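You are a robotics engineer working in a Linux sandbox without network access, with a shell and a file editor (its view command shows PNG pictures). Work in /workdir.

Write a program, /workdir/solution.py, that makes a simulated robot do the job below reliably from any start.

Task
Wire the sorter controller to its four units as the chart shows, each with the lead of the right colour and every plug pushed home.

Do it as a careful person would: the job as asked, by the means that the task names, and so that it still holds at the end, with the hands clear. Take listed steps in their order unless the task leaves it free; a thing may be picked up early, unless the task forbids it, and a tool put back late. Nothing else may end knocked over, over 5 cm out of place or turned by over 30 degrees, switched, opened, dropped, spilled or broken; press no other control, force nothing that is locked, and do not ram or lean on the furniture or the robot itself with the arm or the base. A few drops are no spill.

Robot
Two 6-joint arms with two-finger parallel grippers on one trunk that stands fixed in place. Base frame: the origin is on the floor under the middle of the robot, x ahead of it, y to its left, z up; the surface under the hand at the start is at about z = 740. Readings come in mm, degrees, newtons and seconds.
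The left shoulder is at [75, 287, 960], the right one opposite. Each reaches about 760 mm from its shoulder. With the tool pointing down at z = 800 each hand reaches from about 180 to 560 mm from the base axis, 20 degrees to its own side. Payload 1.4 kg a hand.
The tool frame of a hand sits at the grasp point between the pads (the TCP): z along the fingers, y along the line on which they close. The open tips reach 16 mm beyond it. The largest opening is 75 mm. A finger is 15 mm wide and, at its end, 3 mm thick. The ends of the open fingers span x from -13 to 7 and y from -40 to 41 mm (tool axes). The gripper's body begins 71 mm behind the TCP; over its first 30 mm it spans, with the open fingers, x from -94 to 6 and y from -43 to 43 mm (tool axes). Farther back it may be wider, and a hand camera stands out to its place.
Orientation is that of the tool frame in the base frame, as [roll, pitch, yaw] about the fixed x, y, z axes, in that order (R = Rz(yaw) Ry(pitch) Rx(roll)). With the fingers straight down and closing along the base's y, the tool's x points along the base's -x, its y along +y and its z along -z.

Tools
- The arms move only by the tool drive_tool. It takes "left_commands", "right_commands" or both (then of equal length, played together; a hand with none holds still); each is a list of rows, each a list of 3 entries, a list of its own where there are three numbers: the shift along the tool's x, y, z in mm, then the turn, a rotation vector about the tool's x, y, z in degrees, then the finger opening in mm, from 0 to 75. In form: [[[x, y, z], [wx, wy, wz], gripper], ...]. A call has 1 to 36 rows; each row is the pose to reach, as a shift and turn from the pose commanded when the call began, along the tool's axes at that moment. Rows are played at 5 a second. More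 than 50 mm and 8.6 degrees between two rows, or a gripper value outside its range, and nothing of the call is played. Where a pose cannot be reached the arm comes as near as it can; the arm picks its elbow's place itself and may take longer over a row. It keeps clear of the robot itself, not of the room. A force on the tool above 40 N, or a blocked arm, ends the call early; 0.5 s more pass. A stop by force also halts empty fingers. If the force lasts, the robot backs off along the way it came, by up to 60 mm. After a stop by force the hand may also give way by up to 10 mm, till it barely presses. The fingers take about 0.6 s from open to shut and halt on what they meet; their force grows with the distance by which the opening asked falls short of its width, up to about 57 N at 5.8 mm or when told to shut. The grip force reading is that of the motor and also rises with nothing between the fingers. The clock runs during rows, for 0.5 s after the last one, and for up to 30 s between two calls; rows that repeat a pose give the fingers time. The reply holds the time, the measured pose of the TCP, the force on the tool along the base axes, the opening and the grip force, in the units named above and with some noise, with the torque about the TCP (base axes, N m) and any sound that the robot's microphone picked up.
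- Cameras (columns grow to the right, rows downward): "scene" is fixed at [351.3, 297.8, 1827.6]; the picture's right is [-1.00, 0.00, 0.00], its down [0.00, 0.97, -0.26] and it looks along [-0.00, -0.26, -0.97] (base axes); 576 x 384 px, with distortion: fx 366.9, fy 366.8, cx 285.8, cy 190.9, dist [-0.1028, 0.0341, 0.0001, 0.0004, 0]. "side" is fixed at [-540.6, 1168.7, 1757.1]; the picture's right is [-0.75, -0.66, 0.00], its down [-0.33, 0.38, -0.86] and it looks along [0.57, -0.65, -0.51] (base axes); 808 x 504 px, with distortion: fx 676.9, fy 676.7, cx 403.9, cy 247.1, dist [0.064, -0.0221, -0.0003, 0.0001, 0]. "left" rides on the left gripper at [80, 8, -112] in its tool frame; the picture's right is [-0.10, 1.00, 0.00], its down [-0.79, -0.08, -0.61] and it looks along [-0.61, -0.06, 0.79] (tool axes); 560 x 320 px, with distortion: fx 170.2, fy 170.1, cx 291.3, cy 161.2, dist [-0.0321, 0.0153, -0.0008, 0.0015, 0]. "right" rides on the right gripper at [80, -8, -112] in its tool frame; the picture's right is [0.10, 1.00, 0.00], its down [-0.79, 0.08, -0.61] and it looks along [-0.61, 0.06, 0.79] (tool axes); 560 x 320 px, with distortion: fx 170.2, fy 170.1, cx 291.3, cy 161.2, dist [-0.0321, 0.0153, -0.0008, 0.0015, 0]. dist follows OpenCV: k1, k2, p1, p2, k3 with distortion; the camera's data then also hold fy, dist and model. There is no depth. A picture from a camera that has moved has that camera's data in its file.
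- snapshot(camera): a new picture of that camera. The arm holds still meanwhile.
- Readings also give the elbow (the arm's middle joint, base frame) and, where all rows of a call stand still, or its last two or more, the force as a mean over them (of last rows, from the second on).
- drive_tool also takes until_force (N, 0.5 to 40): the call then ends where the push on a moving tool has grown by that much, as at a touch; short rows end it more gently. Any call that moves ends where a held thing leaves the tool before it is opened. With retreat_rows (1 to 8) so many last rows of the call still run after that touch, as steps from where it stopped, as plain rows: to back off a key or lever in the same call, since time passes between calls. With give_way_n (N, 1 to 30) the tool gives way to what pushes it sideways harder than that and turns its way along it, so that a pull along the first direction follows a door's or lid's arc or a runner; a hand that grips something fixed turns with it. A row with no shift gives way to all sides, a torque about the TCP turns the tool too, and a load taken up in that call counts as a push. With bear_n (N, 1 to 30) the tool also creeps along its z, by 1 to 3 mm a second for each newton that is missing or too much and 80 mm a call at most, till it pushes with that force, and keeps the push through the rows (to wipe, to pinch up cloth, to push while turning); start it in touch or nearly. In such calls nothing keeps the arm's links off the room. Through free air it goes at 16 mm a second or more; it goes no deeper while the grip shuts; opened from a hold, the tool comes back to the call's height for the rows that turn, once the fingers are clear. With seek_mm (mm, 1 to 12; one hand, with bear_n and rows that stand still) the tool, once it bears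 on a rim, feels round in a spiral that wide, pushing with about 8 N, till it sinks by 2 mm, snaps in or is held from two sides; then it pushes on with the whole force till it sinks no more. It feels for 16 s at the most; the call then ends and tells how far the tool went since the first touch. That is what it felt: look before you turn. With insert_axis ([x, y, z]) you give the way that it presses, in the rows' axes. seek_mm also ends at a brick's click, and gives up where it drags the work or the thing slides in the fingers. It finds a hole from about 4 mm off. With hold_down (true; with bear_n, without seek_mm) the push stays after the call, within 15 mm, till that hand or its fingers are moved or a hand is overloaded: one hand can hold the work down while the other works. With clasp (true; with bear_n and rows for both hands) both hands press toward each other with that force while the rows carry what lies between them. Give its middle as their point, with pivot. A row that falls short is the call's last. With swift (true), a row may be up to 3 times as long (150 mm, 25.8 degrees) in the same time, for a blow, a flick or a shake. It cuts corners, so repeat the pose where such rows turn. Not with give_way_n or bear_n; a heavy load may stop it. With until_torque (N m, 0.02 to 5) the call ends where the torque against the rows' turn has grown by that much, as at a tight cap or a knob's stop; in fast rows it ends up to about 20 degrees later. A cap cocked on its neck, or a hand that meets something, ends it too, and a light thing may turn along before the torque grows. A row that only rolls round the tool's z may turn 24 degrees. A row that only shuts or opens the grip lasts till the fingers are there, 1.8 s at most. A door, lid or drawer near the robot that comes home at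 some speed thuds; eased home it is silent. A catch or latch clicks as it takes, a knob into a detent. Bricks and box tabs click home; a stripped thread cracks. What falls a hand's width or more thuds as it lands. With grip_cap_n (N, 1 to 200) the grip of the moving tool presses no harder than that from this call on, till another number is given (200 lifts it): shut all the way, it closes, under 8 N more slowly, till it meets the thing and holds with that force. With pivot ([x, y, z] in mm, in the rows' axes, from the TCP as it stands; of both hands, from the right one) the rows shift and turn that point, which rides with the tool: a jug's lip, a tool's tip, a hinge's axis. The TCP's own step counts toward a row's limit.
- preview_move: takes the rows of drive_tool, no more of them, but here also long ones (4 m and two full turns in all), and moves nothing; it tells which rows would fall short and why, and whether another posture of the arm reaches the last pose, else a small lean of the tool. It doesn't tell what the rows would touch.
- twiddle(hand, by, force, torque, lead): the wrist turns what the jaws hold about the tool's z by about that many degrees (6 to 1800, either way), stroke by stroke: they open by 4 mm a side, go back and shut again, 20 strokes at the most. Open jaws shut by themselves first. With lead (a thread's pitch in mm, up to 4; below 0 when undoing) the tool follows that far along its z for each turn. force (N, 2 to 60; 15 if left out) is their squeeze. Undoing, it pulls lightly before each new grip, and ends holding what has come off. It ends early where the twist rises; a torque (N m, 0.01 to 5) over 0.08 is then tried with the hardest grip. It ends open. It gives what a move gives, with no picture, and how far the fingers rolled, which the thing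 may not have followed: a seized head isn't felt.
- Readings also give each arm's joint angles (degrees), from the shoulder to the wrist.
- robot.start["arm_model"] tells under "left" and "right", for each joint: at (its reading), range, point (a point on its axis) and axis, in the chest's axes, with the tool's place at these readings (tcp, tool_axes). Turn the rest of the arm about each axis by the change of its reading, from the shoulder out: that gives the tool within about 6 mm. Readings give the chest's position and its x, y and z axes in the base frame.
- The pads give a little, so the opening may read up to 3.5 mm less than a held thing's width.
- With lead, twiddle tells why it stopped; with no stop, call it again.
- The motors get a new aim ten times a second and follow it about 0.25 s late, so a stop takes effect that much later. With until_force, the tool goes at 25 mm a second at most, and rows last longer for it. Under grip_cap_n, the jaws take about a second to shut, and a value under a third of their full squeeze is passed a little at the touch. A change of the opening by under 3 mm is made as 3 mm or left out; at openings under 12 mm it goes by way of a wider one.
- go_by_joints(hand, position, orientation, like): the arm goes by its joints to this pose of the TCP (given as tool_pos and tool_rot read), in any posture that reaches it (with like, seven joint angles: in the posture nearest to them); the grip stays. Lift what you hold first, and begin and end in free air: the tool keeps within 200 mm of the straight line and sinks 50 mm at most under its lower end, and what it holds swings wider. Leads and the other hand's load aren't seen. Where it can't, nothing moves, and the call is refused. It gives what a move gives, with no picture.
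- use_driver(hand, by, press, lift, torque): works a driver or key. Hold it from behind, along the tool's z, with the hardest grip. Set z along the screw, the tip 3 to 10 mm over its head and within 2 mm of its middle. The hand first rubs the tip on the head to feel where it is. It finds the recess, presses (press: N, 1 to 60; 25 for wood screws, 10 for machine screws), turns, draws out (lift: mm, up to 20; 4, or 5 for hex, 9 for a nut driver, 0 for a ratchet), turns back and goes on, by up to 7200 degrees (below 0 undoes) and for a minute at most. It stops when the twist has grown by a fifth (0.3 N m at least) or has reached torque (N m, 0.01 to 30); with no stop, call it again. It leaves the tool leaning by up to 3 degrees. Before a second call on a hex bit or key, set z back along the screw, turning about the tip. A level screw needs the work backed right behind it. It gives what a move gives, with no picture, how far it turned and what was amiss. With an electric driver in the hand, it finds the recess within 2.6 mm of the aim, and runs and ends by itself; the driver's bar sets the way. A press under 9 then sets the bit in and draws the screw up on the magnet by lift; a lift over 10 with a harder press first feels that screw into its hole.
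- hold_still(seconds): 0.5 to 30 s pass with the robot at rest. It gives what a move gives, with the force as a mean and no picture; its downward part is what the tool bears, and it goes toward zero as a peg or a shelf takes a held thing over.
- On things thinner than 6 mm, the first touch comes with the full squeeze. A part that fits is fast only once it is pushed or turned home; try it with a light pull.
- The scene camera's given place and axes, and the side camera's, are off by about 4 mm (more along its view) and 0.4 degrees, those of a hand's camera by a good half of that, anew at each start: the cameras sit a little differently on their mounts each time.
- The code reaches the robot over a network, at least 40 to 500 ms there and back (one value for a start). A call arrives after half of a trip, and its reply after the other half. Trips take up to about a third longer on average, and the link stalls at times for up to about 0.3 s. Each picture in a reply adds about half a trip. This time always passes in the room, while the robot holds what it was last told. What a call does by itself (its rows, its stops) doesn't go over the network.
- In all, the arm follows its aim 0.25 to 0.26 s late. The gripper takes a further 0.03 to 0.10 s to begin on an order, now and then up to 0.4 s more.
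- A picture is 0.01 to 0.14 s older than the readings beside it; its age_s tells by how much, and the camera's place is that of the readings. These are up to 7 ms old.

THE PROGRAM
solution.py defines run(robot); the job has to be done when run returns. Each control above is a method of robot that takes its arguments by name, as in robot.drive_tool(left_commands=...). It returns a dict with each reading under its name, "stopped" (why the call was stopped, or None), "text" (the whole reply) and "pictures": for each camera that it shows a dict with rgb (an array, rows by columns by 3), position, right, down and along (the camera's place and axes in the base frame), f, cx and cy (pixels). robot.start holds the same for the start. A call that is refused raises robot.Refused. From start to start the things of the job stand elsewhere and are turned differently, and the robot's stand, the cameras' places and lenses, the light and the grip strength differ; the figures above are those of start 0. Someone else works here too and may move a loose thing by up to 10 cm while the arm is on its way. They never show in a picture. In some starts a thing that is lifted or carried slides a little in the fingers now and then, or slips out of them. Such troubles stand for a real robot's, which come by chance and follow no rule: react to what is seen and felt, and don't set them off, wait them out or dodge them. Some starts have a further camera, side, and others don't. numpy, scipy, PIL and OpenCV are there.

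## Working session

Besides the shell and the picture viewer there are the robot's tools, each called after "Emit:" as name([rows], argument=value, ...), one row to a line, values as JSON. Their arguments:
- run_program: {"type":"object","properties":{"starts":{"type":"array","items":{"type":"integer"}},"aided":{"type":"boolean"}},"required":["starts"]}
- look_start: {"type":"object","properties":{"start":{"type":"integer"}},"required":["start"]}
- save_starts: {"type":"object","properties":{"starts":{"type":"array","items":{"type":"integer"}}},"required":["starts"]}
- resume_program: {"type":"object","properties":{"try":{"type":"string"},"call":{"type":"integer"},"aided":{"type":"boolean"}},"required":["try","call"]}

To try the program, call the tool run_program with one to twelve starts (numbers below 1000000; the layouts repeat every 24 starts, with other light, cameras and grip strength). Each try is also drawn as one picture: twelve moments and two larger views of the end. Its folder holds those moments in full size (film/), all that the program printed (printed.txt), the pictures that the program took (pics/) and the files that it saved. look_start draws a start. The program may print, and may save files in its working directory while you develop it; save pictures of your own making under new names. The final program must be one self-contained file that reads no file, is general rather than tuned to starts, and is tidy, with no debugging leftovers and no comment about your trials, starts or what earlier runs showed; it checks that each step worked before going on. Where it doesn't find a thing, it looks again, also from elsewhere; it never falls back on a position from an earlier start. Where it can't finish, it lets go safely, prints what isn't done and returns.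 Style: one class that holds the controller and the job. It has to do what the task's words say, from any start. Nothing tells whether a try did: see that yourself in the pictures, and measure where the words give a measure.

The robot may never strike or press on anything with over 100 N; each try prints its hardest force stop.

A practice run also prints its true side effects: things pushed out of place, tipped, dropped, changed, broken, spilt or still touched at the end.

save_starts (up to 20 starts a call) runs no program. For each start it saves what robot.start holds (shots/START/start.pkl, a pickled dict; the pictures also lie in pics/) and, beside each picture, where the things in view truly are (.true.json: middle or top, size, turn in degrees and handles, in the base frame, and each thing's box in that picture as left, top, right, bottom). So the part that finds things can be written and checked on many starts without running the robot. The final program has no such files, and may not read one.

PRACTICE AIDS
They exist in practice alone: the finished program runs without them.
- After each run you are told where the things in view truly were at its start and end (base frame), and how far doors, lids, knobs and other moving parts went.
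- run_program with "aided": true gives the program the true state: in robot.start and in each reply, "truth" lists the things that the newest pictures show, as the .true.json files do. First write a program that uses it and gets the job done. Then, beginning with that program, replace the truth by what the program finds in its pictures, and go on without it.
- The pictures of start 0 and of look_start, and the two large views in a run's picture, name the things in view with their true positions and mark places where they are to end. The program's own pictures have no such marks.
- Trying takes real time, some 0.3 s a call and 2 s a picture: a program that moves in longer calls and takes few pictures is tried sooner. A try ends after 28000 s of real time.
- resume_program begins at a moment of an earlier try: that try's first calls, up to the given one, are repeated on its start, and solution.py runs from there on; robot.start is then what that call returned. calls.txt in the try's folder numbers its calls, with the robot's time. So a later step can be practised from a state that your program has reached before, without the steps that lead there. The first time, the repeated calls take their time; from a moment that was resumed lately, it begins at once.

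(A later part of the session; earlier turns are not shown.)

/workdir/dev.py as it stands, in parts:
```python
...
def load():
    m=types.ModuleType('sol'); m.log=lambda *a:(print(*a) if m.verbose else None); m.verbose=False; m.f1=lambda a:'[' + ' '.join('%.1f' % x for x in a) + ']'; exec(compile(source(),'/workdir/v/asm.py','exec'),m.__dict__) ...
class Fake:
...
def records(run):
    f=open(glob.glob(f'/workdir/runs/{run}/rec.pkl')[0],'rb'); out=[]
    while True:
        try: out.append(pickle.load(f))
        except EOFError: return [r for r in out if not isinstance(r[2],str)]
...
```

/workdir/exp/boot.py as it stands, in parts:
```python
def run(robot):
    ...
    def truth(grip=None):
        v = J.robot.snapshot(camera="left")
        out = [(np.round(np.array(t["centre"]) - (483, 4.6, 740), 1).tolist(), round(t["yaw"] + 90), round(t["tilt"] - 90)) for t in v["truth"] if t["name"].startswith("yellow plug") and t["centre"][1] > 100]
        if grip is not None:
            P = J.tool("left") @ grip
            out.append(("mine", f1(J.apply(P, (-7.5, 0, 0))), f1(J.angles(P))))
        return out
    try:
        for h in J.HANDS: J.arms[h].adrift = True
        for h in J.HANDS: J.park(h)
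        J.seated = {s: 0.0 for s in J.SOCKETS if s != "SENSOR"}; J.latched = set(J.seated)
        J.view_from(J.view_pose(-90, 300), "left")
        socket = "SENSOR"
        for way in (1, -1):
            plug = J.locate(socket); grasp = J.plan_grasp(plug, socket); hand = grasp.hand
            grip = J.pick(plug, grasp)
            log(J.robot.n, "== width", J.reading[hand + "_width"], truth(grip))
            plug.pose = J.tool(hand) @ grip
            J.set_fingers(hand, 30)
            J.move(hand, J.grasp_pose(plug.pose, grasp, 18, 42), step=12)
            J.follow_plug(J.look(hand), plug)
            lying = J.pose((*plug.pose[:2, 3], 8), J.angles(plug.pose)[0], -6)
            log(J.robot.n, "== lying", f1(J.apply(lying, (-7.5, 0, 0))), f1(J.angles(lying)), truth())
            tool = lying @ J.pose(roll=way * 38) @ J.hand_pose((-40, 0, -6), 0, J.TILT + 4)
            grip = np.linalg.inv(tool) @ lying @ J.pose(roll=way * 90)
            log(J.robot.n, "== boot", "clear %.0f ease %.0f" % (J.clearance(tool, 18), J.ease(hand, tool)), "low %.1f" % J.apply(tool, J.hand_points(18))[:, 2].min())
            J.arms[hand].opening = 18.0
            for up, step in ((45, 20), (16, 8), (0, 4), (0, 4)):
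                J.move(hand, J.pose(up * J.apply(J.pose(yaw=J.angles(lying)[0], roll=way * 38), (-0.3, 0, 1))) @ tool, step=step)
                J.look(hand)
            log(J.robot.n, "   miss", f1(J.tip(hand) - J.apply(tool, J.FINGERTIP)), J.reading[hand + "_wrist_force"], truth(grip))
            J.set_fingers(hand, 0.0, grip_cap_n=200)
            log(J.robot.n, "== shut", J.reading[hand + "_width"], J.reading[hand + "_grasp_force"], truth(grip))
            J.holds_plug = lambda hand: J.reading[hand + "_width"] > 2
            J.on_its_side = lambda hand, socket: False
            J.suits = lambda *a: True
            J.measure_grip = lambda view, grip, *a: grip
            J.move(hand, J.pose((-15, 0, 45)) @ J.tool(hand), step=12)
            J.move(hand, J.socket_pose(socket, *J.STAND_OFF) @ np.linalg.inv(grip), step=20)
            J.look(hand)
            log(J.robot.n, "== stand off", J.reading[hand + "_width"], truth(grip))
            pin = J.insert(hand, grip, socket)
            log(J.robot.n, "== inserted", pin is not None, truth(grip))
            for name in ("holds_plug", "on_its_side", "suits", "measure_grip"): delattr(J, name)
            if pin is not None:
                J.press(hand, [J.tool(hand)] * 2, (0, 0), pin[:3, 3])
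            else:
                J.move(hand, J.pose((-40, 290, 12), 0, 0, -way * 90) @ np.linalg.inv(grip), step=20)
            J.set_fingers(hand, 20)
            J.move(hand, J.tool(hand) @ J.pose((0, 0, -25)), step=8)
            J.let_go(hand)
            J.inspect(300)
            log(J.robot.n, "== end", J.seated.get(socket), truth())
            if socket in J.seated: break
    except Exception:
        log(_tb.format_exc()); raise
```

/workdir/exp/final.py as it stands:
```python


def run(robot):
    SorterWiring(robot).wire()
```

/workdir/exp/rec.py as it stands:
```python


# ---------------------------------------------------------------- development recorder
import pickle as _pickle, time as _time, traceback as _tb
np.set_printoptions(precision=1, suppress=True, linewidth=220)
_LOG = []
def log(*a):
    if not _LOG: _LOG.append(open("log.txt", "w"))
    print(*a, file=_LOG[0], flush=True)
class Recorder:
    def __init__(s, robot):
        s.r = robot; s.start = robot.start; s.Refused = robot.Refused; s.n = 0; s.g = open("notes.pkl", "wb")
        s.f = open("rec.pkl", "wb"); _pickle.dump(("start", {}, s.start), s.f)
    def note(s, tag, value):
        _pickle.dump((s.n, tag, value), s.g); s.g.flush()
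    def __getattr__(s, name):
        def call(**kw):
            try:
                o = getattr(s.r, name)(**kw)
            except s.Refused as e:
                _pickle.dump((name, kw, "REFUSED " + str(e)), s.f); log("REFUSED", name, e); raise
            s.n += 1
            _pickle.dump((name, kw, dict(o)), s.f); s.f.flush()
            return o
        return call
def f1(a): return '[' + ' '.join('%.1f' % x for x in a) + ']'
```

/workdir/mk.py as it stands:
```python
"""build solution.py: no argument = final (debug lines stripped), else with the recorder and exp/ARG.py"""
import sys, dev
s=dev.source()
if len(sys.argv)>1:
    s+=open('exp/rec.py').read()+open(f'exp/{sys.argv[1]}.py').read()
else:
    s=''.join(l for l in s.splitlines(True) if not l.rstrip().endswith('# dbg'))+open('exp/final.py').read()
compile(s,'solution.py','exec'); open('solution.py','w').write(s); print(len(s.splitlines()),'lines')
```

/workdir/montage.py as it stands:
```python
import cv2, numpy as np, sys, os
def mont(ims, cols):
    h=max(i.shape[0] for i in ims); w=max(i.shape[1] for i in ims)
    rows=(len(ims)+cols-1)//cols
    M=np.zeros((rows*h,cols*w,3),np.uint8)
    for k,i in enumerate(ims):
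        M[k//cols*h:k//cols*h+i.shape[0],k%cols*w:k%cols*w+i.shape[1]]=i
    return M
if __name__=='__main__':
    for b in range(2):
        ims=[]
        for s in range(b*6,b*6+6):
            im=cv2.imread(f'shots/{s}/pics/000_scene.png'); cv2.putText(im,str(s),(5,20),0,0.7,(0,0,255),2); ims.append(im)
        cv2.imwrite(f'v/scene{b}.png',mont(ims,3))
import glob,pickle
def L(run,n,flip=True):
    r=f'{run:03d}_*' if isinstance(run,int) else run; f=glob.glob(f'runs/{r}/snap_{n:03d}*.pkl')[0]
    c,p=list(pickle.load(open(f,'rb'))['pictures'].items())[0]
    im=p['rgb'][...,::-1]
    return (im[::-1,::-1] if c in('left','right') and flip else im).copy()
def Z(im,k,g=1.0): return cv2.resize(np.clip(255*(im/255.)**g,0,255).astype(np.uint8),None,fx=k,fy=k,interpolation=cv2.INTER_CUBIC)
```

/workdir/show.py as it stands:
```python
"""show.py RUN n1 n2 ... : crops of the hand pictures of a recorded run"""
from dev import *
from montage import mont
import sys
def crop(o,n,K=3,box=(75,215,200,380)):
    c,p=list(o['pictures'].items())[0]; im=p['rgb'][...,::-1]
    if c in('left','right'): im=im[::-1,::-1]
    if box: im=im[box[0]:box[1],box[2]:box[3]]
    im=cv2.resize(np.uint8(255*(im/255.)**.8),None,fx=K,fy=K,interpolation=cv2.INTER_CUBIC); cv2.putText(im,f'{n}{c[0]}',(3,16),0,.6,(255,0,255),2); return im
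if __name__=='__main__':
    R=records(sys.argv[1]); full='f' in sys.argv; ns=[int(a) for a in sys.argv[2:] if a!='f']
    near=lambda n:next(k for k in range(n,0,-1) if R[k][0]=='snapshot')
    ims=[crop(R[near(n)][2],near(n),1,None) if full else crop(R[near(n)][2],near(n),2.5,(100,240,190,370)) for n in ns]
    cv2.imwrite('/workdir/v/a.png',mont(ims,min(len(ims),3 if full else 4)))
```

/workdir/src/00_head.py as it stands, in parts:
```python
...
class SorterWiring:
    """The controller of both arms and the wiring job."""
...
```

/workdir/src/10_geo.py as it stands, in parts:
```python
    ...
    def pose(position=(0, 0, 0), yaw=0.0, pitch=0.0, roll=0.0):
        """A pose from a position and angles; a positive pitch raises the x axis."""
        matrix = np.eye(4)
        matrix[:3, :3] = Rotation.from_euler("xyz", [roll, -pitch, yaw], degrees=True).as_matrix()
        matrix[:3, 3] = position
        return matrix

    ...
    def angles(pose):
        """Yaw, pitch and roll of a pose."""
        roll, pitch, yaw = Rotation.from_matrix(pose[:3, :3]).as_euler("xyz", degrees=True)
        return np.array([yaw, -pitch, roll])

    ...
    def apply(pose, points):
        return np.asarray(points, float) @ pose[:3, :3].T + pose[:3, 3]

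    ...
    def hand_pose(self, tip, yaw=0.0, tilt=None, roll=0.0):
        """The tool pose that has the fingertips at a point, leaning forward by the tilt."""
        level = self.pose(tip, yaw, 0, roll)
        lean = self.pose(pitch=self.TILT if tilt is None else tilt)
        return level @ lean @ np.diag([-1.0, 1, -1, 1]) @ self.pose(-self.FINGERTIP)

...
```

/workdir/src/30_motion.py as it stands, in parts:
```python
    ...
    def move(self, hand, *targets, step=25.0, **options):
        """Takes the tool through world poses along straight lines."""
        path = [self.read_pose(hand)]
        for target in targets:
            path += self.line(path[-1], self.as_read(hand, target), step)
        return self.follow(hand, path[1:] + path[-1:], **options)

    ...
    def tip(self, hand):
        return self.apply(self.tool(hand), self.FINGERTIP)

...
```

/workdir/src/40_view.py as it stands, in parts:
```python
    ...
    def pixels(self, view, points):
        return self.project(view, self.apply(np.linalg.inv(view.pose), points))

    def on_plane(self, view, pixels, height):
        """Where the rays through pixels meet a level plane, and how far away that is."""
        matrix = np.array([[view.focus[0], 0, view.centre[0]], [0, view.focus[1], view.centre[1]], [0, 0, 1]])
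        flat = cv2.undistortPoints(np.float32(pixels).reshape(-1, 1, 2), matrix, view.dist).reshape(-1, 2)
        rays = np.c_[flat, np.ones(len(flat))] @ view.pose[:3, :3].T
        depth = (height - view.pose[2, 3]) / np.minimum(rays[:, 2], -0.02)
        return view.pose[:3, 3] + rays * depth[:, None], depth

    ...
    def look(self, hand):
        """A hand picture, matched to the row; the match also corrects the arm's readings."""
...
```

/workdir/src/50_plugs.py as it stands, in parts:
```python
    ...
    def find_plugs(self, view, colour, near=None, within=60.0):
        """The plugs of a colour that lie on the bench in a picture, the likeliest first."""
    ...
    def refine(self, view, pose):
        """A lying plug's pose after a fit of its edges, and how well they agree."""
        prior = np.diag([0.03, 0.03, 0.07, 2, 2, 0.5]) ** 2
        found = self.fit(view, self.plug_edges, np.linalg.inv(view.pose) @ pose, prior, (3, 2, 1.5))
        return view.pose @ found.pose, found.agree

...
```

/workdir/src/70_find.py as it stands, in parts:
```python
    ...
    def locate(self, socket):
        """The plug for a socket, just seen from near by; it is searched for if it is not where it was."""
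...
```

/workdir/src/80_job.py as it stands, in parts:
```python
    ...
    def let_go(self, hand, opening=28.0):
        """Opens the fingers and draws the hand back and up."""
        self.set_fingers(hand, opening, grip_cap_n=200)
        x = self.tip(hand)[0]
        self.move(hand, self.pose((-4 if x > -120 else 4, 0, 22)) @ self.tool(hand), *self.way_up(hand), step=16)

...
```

View /workdir/v/a.png

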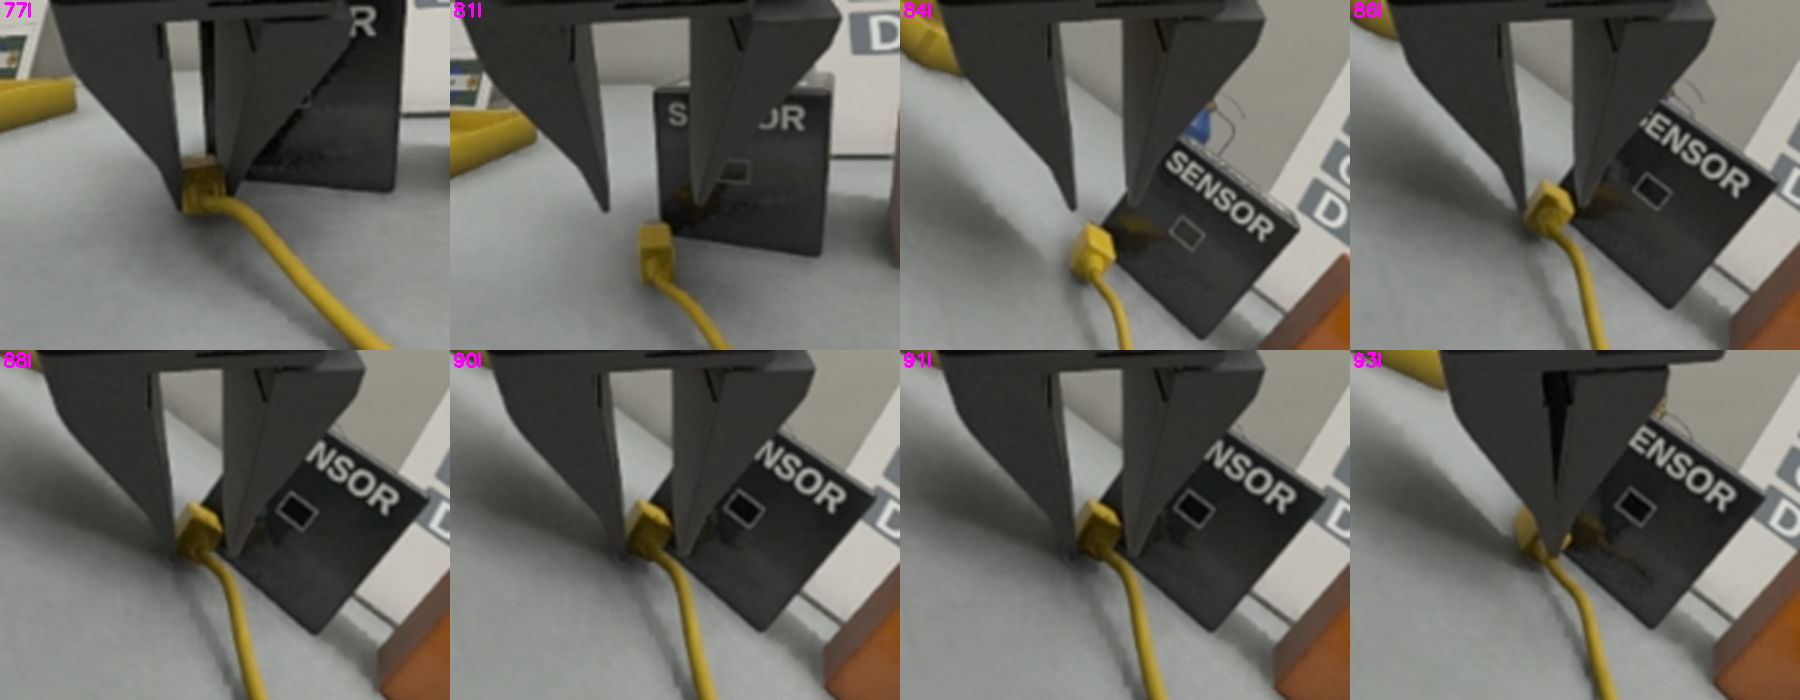

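```bash
cd /workdir && cat > t_side.py <<'EOF'
from dev import *
import sys,types
m=load()
for run in sys.argv[1:]:
  R=records(run); f=open(glob.glob(f'/workdir/runs/{run}/rec.pkl')[0],'rb')
  F=Fake(R[0][2]); J=m.SorterWiring(F); J.row=J.pose((483,4.6,740)); J.seated={s:0 for s in J.SOCKETS if s!='SENSOR'}
  for n,(name,kw,o) in enumerate(R[:130]):
    if n==0: continue
    if name!='snapshot':
        if 't' in o: J.reading=o
        continue
    if R[n-1][0]=='snapshot': continue
    F.next=o; v=J.look(kw['camera'])
    T=[t for t in o['truth'] if t['name'].startswith('yellow plug') and t['centre'][1]>100]
    if not T or J.reading['left_width']<17 or J.tip('left')[2]<15: continue
    c=np.array(T[0]['centre'])-(483,4.6,740)
    ps=J.find_plugs(v,'yellow')
    if not ps: continue
    p=ps[0].pose; mid=J.on_plane(v,J.pixels(v,J.apply(p,[(-14,0,0)])),9.5)[0][0]
    fits=[J.refine(v,J.pose(mid,J.angles(p)[0],pi,90)@J.pose((14,0,0))) for pi in (0,-7)]
    q,a=max(fits,key=lambda f:f[1])
    print(n,'z%.0f'%J.tip('left')[2],'true',T[0]['yaw'].__round__(),round(T[0]['tilt']-90),'flat',(J.apply(p,(-7.5,0,0))-c).round(1),J.angles(p).round(),'%.2f'%J.refine(v,p)[1],'side',(J.apply(q,(-7.5,0,0))-c).round(1),J.angles(q).round(),'%.2f'%a)
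EOF
python3 t_side.py 061_start154 060_start154 | cut -c1-150
```

```text
6 z124 true 19 -7 flat [ 6.9 -0.8 -2.3] [17.  0. -1.] 0.79 side [ 2.3 -1.1 -0.2] [17. -2. 89.] 0.84
8 z110 true 19 -7 flat [ 6.5 -0.1 -2. ] [22. -0.  0.] 0.67 side [ 2.8 -0.1 -1.3] [21. -2. 90.] 0.83
11 z41 true 19 -7 flat [ 6.5  2.9 -2. ] [26. -0.  0.] 0.52 side [1.4 0.3 0.4] [27. -4. 90.] 0.52
13 z19 true 19 -7 flat [ 5.5  2.2 -1.9] [26.  1. -0.] 0.59 side [0.5 0.3 0. ] [24. -6. 91.] 0.57
25 z41 true 17 -7 flat [ 6.8  1.8 -2. ] [22. -0.  0.] 0.55 side [ 2.   0.2 -0.8] [20. -5. 91.] 0.81
28 z44 true 17 -7 flat [ 5.1  3.6 -2.1] [17.  0. -0.] 0.70 side [ 1.8  0.8 -0.9] [16. -6. 91.] 0.79
30 z27 true 17 -7 flat [ 5.8  3.8 -2.2] [17.  0.  0.] 0.75 side [ 0.7  0.5 -1.2] [16. -6. 90.] 0.74
32 z26 true 17 -7 flat [ 5.3  3.7 -2. ] [22. -0.  0.] 0.69 side [ 0.7  0.7 -1. ] [20. -5. 90.] 0.77
34 z27 true 17 -7 flat [ 6.3  3.7 -2.1] [18. -0.  0.] 0.75 side [ 1.9  0.8 -1.4] [17. -6. 91.] 0.84
62 z111 true 29 -7 flat [ 1.8  1.3 -2. ] [33. -0.  0.] 0.56 side [-0.4  0.8 -0.1] [31. -2. 89.] 0.77
65 z114 true 29 -7 flat [ 3.3  0.5 -2. ] [33. -0. -0.] 0.71 side [ 0.2  0.4 -0.2] [32. -4. 89.] 0.88
68 z43 true 29 -7 flat [ 1.6  3.  -2. ] [38. -0.  0.] 0.63 side [-1.7  1.4  1.9] [37. -3. 90.] 0.63
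70 z17 true 29 -7 flat [ 0.5  1.6 -2. ] [42. -0.  0.] 0.52 side [-4.1 -1.6  1.3] [42. -9. 90.] 0.54
81 z42 true 27 -7 flat [ 4.7  2.6 -2. ] [34. -0.  0.] 0.54 side [0.7 0.8 1.3] [33. -2. 90.] 0.58
84 z44 true 27 -7 flat [ 7.4 -0.2 -2. ] [33. -0.  0.] 0.68 side [ 3.2  0.3 -1.3] [32. -4. 90.] 0.68
86 z20 true 27 -7 flat [ 8.1  1.5 -2.2] [32.  1. -1.] 0.77 side [ 0.2 -0.2 -0.4] [32. -6. 89.] 0.73
119 z110 true 34 -5 flat [ 1.2 -0.2 -2. ] [34. -0.  0.] 0.69 side [-0.5  0.   0. ] [34. -2. 90.] 0.89
6 z124 true 19 -7 flat [ 6.9 -0.8 -2.3] [17.  0. -1.] 0.79 side [ 2.3 -1.1 -0.2] [17. -2. 89.] 0.84
8 z109 true 19 -7 flat [ 6.  -0.3 -2. ] [22. -0.  0.] 0.65 side [ 2.7 -0.1 -1.2] [20. -2. 90.] 0.71
12 z42 true 19 -7 flat [ 7.9  2.4 -2. ] [22. -0.  0.] 0.53 side [ 3.3  0.5 -1. ] [20. -7. 92.] 0.72
14 z18 true 19 -7 flat [ 4.6  1.8 -2. ] [30. -0.  0.] 0.60 side [-1.9 -0.2  0.3] [28.  1. 91.] 0.61
29 z113 true 70 -5 flat [ 1.9  0.1 -2. ] [75. -0.  1.] 1.00 side [-0.9  0.2 -0.2] [75. -1. 89.] 1.00
33 z42 true 70 -5 flat [ 1.3  5.7 -2. ] [75. -0.  0.] 0.70 side [-0.2  1.3 -0. ] [72. -5. 91.] 0.54
35 z17 true 70 -5 flat [223.2 170.4  -2.6] [35.  2.  0.] 0.76 side [210.2 155.2  -0. ] [35. -5. 90.] 0.90
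48 z113 true 31 -5 flat [ 2.1 -1.  -2. ] [33. -0.  0.] 0.61 side [ 0.7  0.  -1.5] [31. -5. 88.] 0.84
52 z41 true 31 -5 flat [ 0.9  0.6 -2. ] [41. -0.  0.] 0.69 side [-3.  -1.6  0.9] [39. -6. 90.] 0.51
54 z17 true 31 -5 flat [ 2.8  1.3 -2. ] [42. -0.  0.] 0.44 side [-2.9 -2.4  0.2] [41.  4. 90.] 0.51
66 z115 true -12 -10 flat [ 4.8  1.1 -2. ] [-7. -0.  0.] 0.63 side [ 2.2  0.7 -1.5] [-7. -6. 91.] 0.65
70 z42 true -12 -10 flat [ 5.9  0.5 -2. ] [ 3. -0.  0.] 0.35 side [1.6 1.5 1.1] [ 1. -6. 90.] 0.45
72 z22 true -12 -10 flat [11.6 -2.2 -2. ] [-11.  -0.   0.] 0.61 side [ 6.1 -1.5 -0.5] [-11.  -7.  90.] 0.87
89 z112 true -2 -11 flat [ 4.   1.7 -2. ] [ 3. -0.  0.] 0.60 side [ 1.4  1.  -0.4] [ 4. -7. 91.] 0.77
93 z42 true -2 -11 flat [ 4.2  1.5 -2. ] [15. -0.  0.] 0.35 side [-0.7  1.1  1.2] [15. -5. 90.] 0.36
112 z113 true 69 -6 flat [ 4.9 -0.3 -2. ] [30. -0.  0.] 0.60 side [ 2.3  0.7 -1.8] [29. -1. 89.] 0.69
116 z43 true 69 -6 flat [ 4.   4.8 -2. ] [34. -0.  0.] 0.67 side [-0.1  2.   1.7] [35. -1. 90.] 0.63
118 z18 true 69 -6 flat [ 1.8  1.8 -2. ] [38. -0.  0.] 0.55 side [-2.2  0.7  1.3] [35. -7. 89.] 0.51
```

```bash
cd /workdir && python3 - <<'EOF'
s=open('exp/boot.py').read()
a=s.index('        for way in (1, -1):'); b=s.index('            grip = np.linalg.inv(tool) @ lying')
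s=s[:a]+'''        for back, depth in ((-45, -7), (-49, -7), (-42, -7)):
            plug = J.locate(socket); hand = "left"; view = plug.view
            middle = J.on_plane(view, J.pixels(view, J.apply(plug.pose, [(-14, 0, 0)])), 9.5)[0][0]
            lying = J.refine(view, J.pose(middle, J.angles(plug.pose)[0], -5, 90) @ J.pose((14, 0, 0)))[0]
            lying = J.pose((*J.apply(lying, (-14, 0, 0))[:2], 9.5), J.angles(lying)[0], -6) @ J.pose((14, 0, 0))
            log(J.robot.n, "== lying", f1(J.apply(lying, (-7.5, 0, 0))), f1(J.angles(lying)), truth())
            way = -1
            tool = lying @ J.pose(roll=way * 38) @ J.hand_pose((back, 0, depth), 0, J.TILT + 4)
'''+s[b:]
s=s.replace('''            J.holds_plug = lambda''','''            J.move(hand, J.pose((-5, 0, 12)) @ J.tool(hand), step=6)
            log(J.robot.n, "== lifted", J.reading[hand + "_width"], truth(grip))
            if J.reading[hand + "_width"] < 1.5:
                J.let_go(hand); continue
            J.holds_plug = lambda''')
s=s.replace("J.pose((-40, 290, 12), 0, 0, -way * 90)","J.pose((-45, 310, 14), 0, -5, way * 45)")
s=s.replace("            J.arms[hand].opening = 18.0\n","            J.arms[hand].opening = 16.0\n")
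open('exp/boot.py','w').write(s)
EOF
python3 mk.py boot
```

```text
1800 lines
```

Emit:
resume_program(try="057_start154", call=351, aided=true)

```text
start 154: the program ran to its end; ended at 764 s after 106 calls; force stops 0; side effects: none; picture: runs/062_start154/film.png
truly, at the start (base frame, mm): yellow lead middle [331.0, 230.0, 744.0]; yellow plug middle [404.0, 431.0, 747.0], turned -85.0 degrees; yellow plug middle [435.0, 43.0, 747.0], turned -87.0 degrees; red lead middle [330.0, 236.0, 744.0]; red plug middle [407.0, 376.0, 747.0], turned -94.0 degrees; red plug middle [376.0, 84.0, 748.0], turned -97.0 degrees; white lead middle [399.0, -204.0, 743.0]; white plug middle [450.0, 4.0, 747.0], turned -80.0 degrees; white plug middle [520.0, -380.0, 747.0], turned -80.0 degrees; blue lead middle [369.0, -274.0, 744.0]; blue plug middle [436.0, -131.0, 747.0], turned -92.0 degrees; blue plug middle [431.0, -420.0, 747.0], turned -91.0 degrees
truly, at the end (base frame, mm): yellow lead middle [375.0, 121.0, 760.0]; yellow plug middle [420.0, 318.0, 751.0], turned -73.0 degrees; yellow plug middle [475.0, 30.0, 778.0], turned 90.0 degrees; red lead middle [397.0, 61.0, 757.0]; red plug middle [473.0, 190.0, 777.0], turned -91.0 degrees; red plug middle [473.0, -70.0, 778.0], turned -90.0 degrees; white lead middle [382.0, -76.0, 758.0]; white plug middle [474.0, 80.0, 778.0], turned -91.0 degrees; white plug middle [474.0, -180.0, 778.0], turned -89.0 degrees; blue lead middle [398.0, -150.0, 759.0]; blue plug middle [475.0, -20.0, 778.0], turned -90.0 degrees; blue plug middle [475.0, -285.0, 778.0], turned -90.0 degrees; bearing ball middle [397.0, -613.0, 761.0], turned -90.0 degrees; sorting cup middle [493.0, -535.0, 762.0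], turned -90.0 degrees; bearing ball middle [439.0, -613.0, 761.0], turned -90.0 degrees; bearing ball middle [397.0, -655.0, 761.0], turned -90.0 degrees
```

```bash
cd /workdir; grep -v "view\|seat " runs/062_start154/log.txt | cut -c1-190;  python3 show.py 062_start154 15 17 19 21 23 26 28 31
```

```text
8 == lying [-24.8 312.4 8.8] [20.8 -6.0 0.0] [([-26.0, 312.4, 9.0], 109, -7)]
9 == boot clear 48 ease 63 low 0.2
17    miss [4.9 0.9 3.2] [1.2, 0.1, -0.2] [([-20.0, 318.4, 9.0], 115, -6), ('mine', '[-19.9 313.1 12.9]', '[20.6 -4.7 -90.4]')]
19 == shut 1.9 57.3 [([-20.0, 309.4, 13.0], 11, 1), ('mine', '[-23.9 312.1 9.4]', '[20.6 -5.9 -90.3]')]
21 == lifted 1.9 [([-26.0, 306.4, 23.0], 19, -2), ('mine', '[-30.4 312.4 20.5]', '[20.8 -6.1 -90.2]')]
25 == stand off 1.6 [([-45.0, 277.4, 27.0], -8, -6), ('mine', '[-47.8 288.8 31.0]', '[-0.2 -0.0 -0.3]')]
28    trim [-0.5 0.2 -1.4]
31    feel 0 [-1.3 0.6 -0.7] [0.1 10.8 1.2]
34    trim [0.0 -0.1 -0.9]
37    feel 0 [-1.2 1.3 -0.4] [0.0 11.0 0.8]
38 == inserted False [([-46.0, 278.4, 27.0], -7, -5), ('mine', '[-48.1 289.1 30.8]', '[-0.0 -0.2 -0.1]')]
46 == end None [([-52.0, 308.4, 11.0], 8, -2)]
49 == lying [-50.7 308.8 8.8] [8.5 -6.0 0.0] [([-52.0, 308.4, 11.0], 8, -2)]
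50 == boot clear 68 ease 69 low 0.6
58    miss [-0.4 2.9 2.8] [-7.4, 2.6, 7.8] [([-52.0, 308.4, 11.0], 8, -2), ('mine', '[-51.2 312.1 11.6]', '[9.0 -6.0 -90.1]')]
60 == shut 1.9 56.4 [([-48.0, 305.4, 11.0], 6, 0), ('mine', '[-48.2 310.9 9.5]', '[8.6 -5.7 -89.8]')]
62 == lifted 1.9 [([-54.0, 303.4, 16.0], 14, -12), ('mine', '[-53.0 311.4 20.8]', '[8.8 -5.8 -89.7]')]
66 == stand off 1.6 [([-49.0, 279.4, 25.0], -8, -6), ('mine', '[-47.9 288.6 30.8]', '[-0.1 -0.1 -0.3]')]
69    trim [-0.5 -0.0 -1.7]
72    feel 0 [0.1 -0.2 -0.7] [3.5 8.6 1.6]
75    trim [0.5 -0.2 -0.3]
78    feel 0 [1.0 -0.2 1.3] [3.1 8.8 -0.1]
79 == inserted False [([-48.0, 284.4, 29.0], -3, 0), ('mine', '[-47.7 290.0 31.3]', '[-0.0 0.2 -0.3]')]
87 == end None [([-62.0, 313.4, 11.0], 16, -1)]
90 == lying [-61.5 313.6 8.8] [17.3 -6.0 -0.0] [([-62.0, 313.4, 11.0], 16, -1)]
91 == boot clear 79 ease 53 low -0.1
99    miss [3.0 1.3 2.9] [-1.5, 1.1, 4.6] [([-51.0, 309.4, 11.0], 15, -2), ('mine', '[-58.5 314.8 12.2]', '[17.2 -5.1 -90.0]')]
101 == shut 0.0 56.7 [([-52.0, 310.4, 12.0], 10, 3), ('mine', '[-60.4 314.6 9.3]', '[17.5 -5.7 -89.8]')]
103 == lifted 0.0 [([-59.0, 308.4, 17.0], 19, -5), ('mine', '[-66.7 314.3 20.5]', '[17.6 -5.9 -89.6]')]
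```

View /workdir/v/a.png

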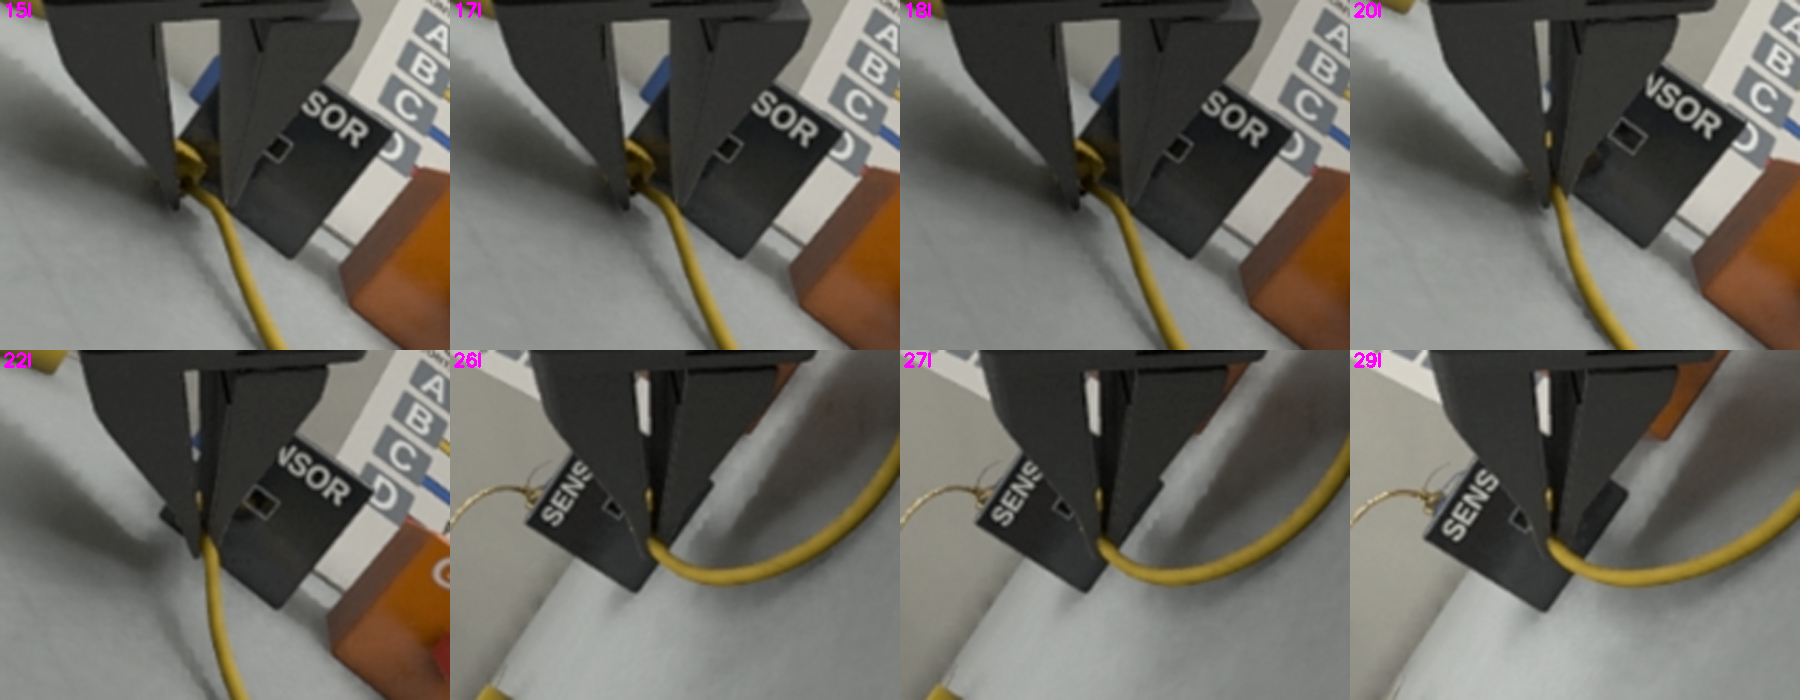

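```bash
cd /workdir && mkdir -p src_026_untwist && cp src/*.py src_026_untwist/ && cp src_026/*.py src/ && python3 mk.py && md5sum solution.py v/final_026.py && wc -l solution.py && python3 t_tidy.py; ls runs | tail -20
```

```text
1666 lines
813123c2fbc972567ede129a45ca499f  solution.py
813123c2fbc972567ede129a45ca499f  v/final_026.py
1666 solution.py
left 1266             return np.log(self.cross_edges(view, fit[0]) + 0.025).sum() + fit[1] - odds
unused __init__
local plug_edges {'_reach'}
size fit 33
056_start141
056_start142
056_start143
057_start144
057_start145
057_start146
057_start147
057_start148
057_start149
057_start150
057_start151
057_start152
057_start153
057_start154
057_start155
058_start154
059_start154
060_start154
061_start154
062_start154
```

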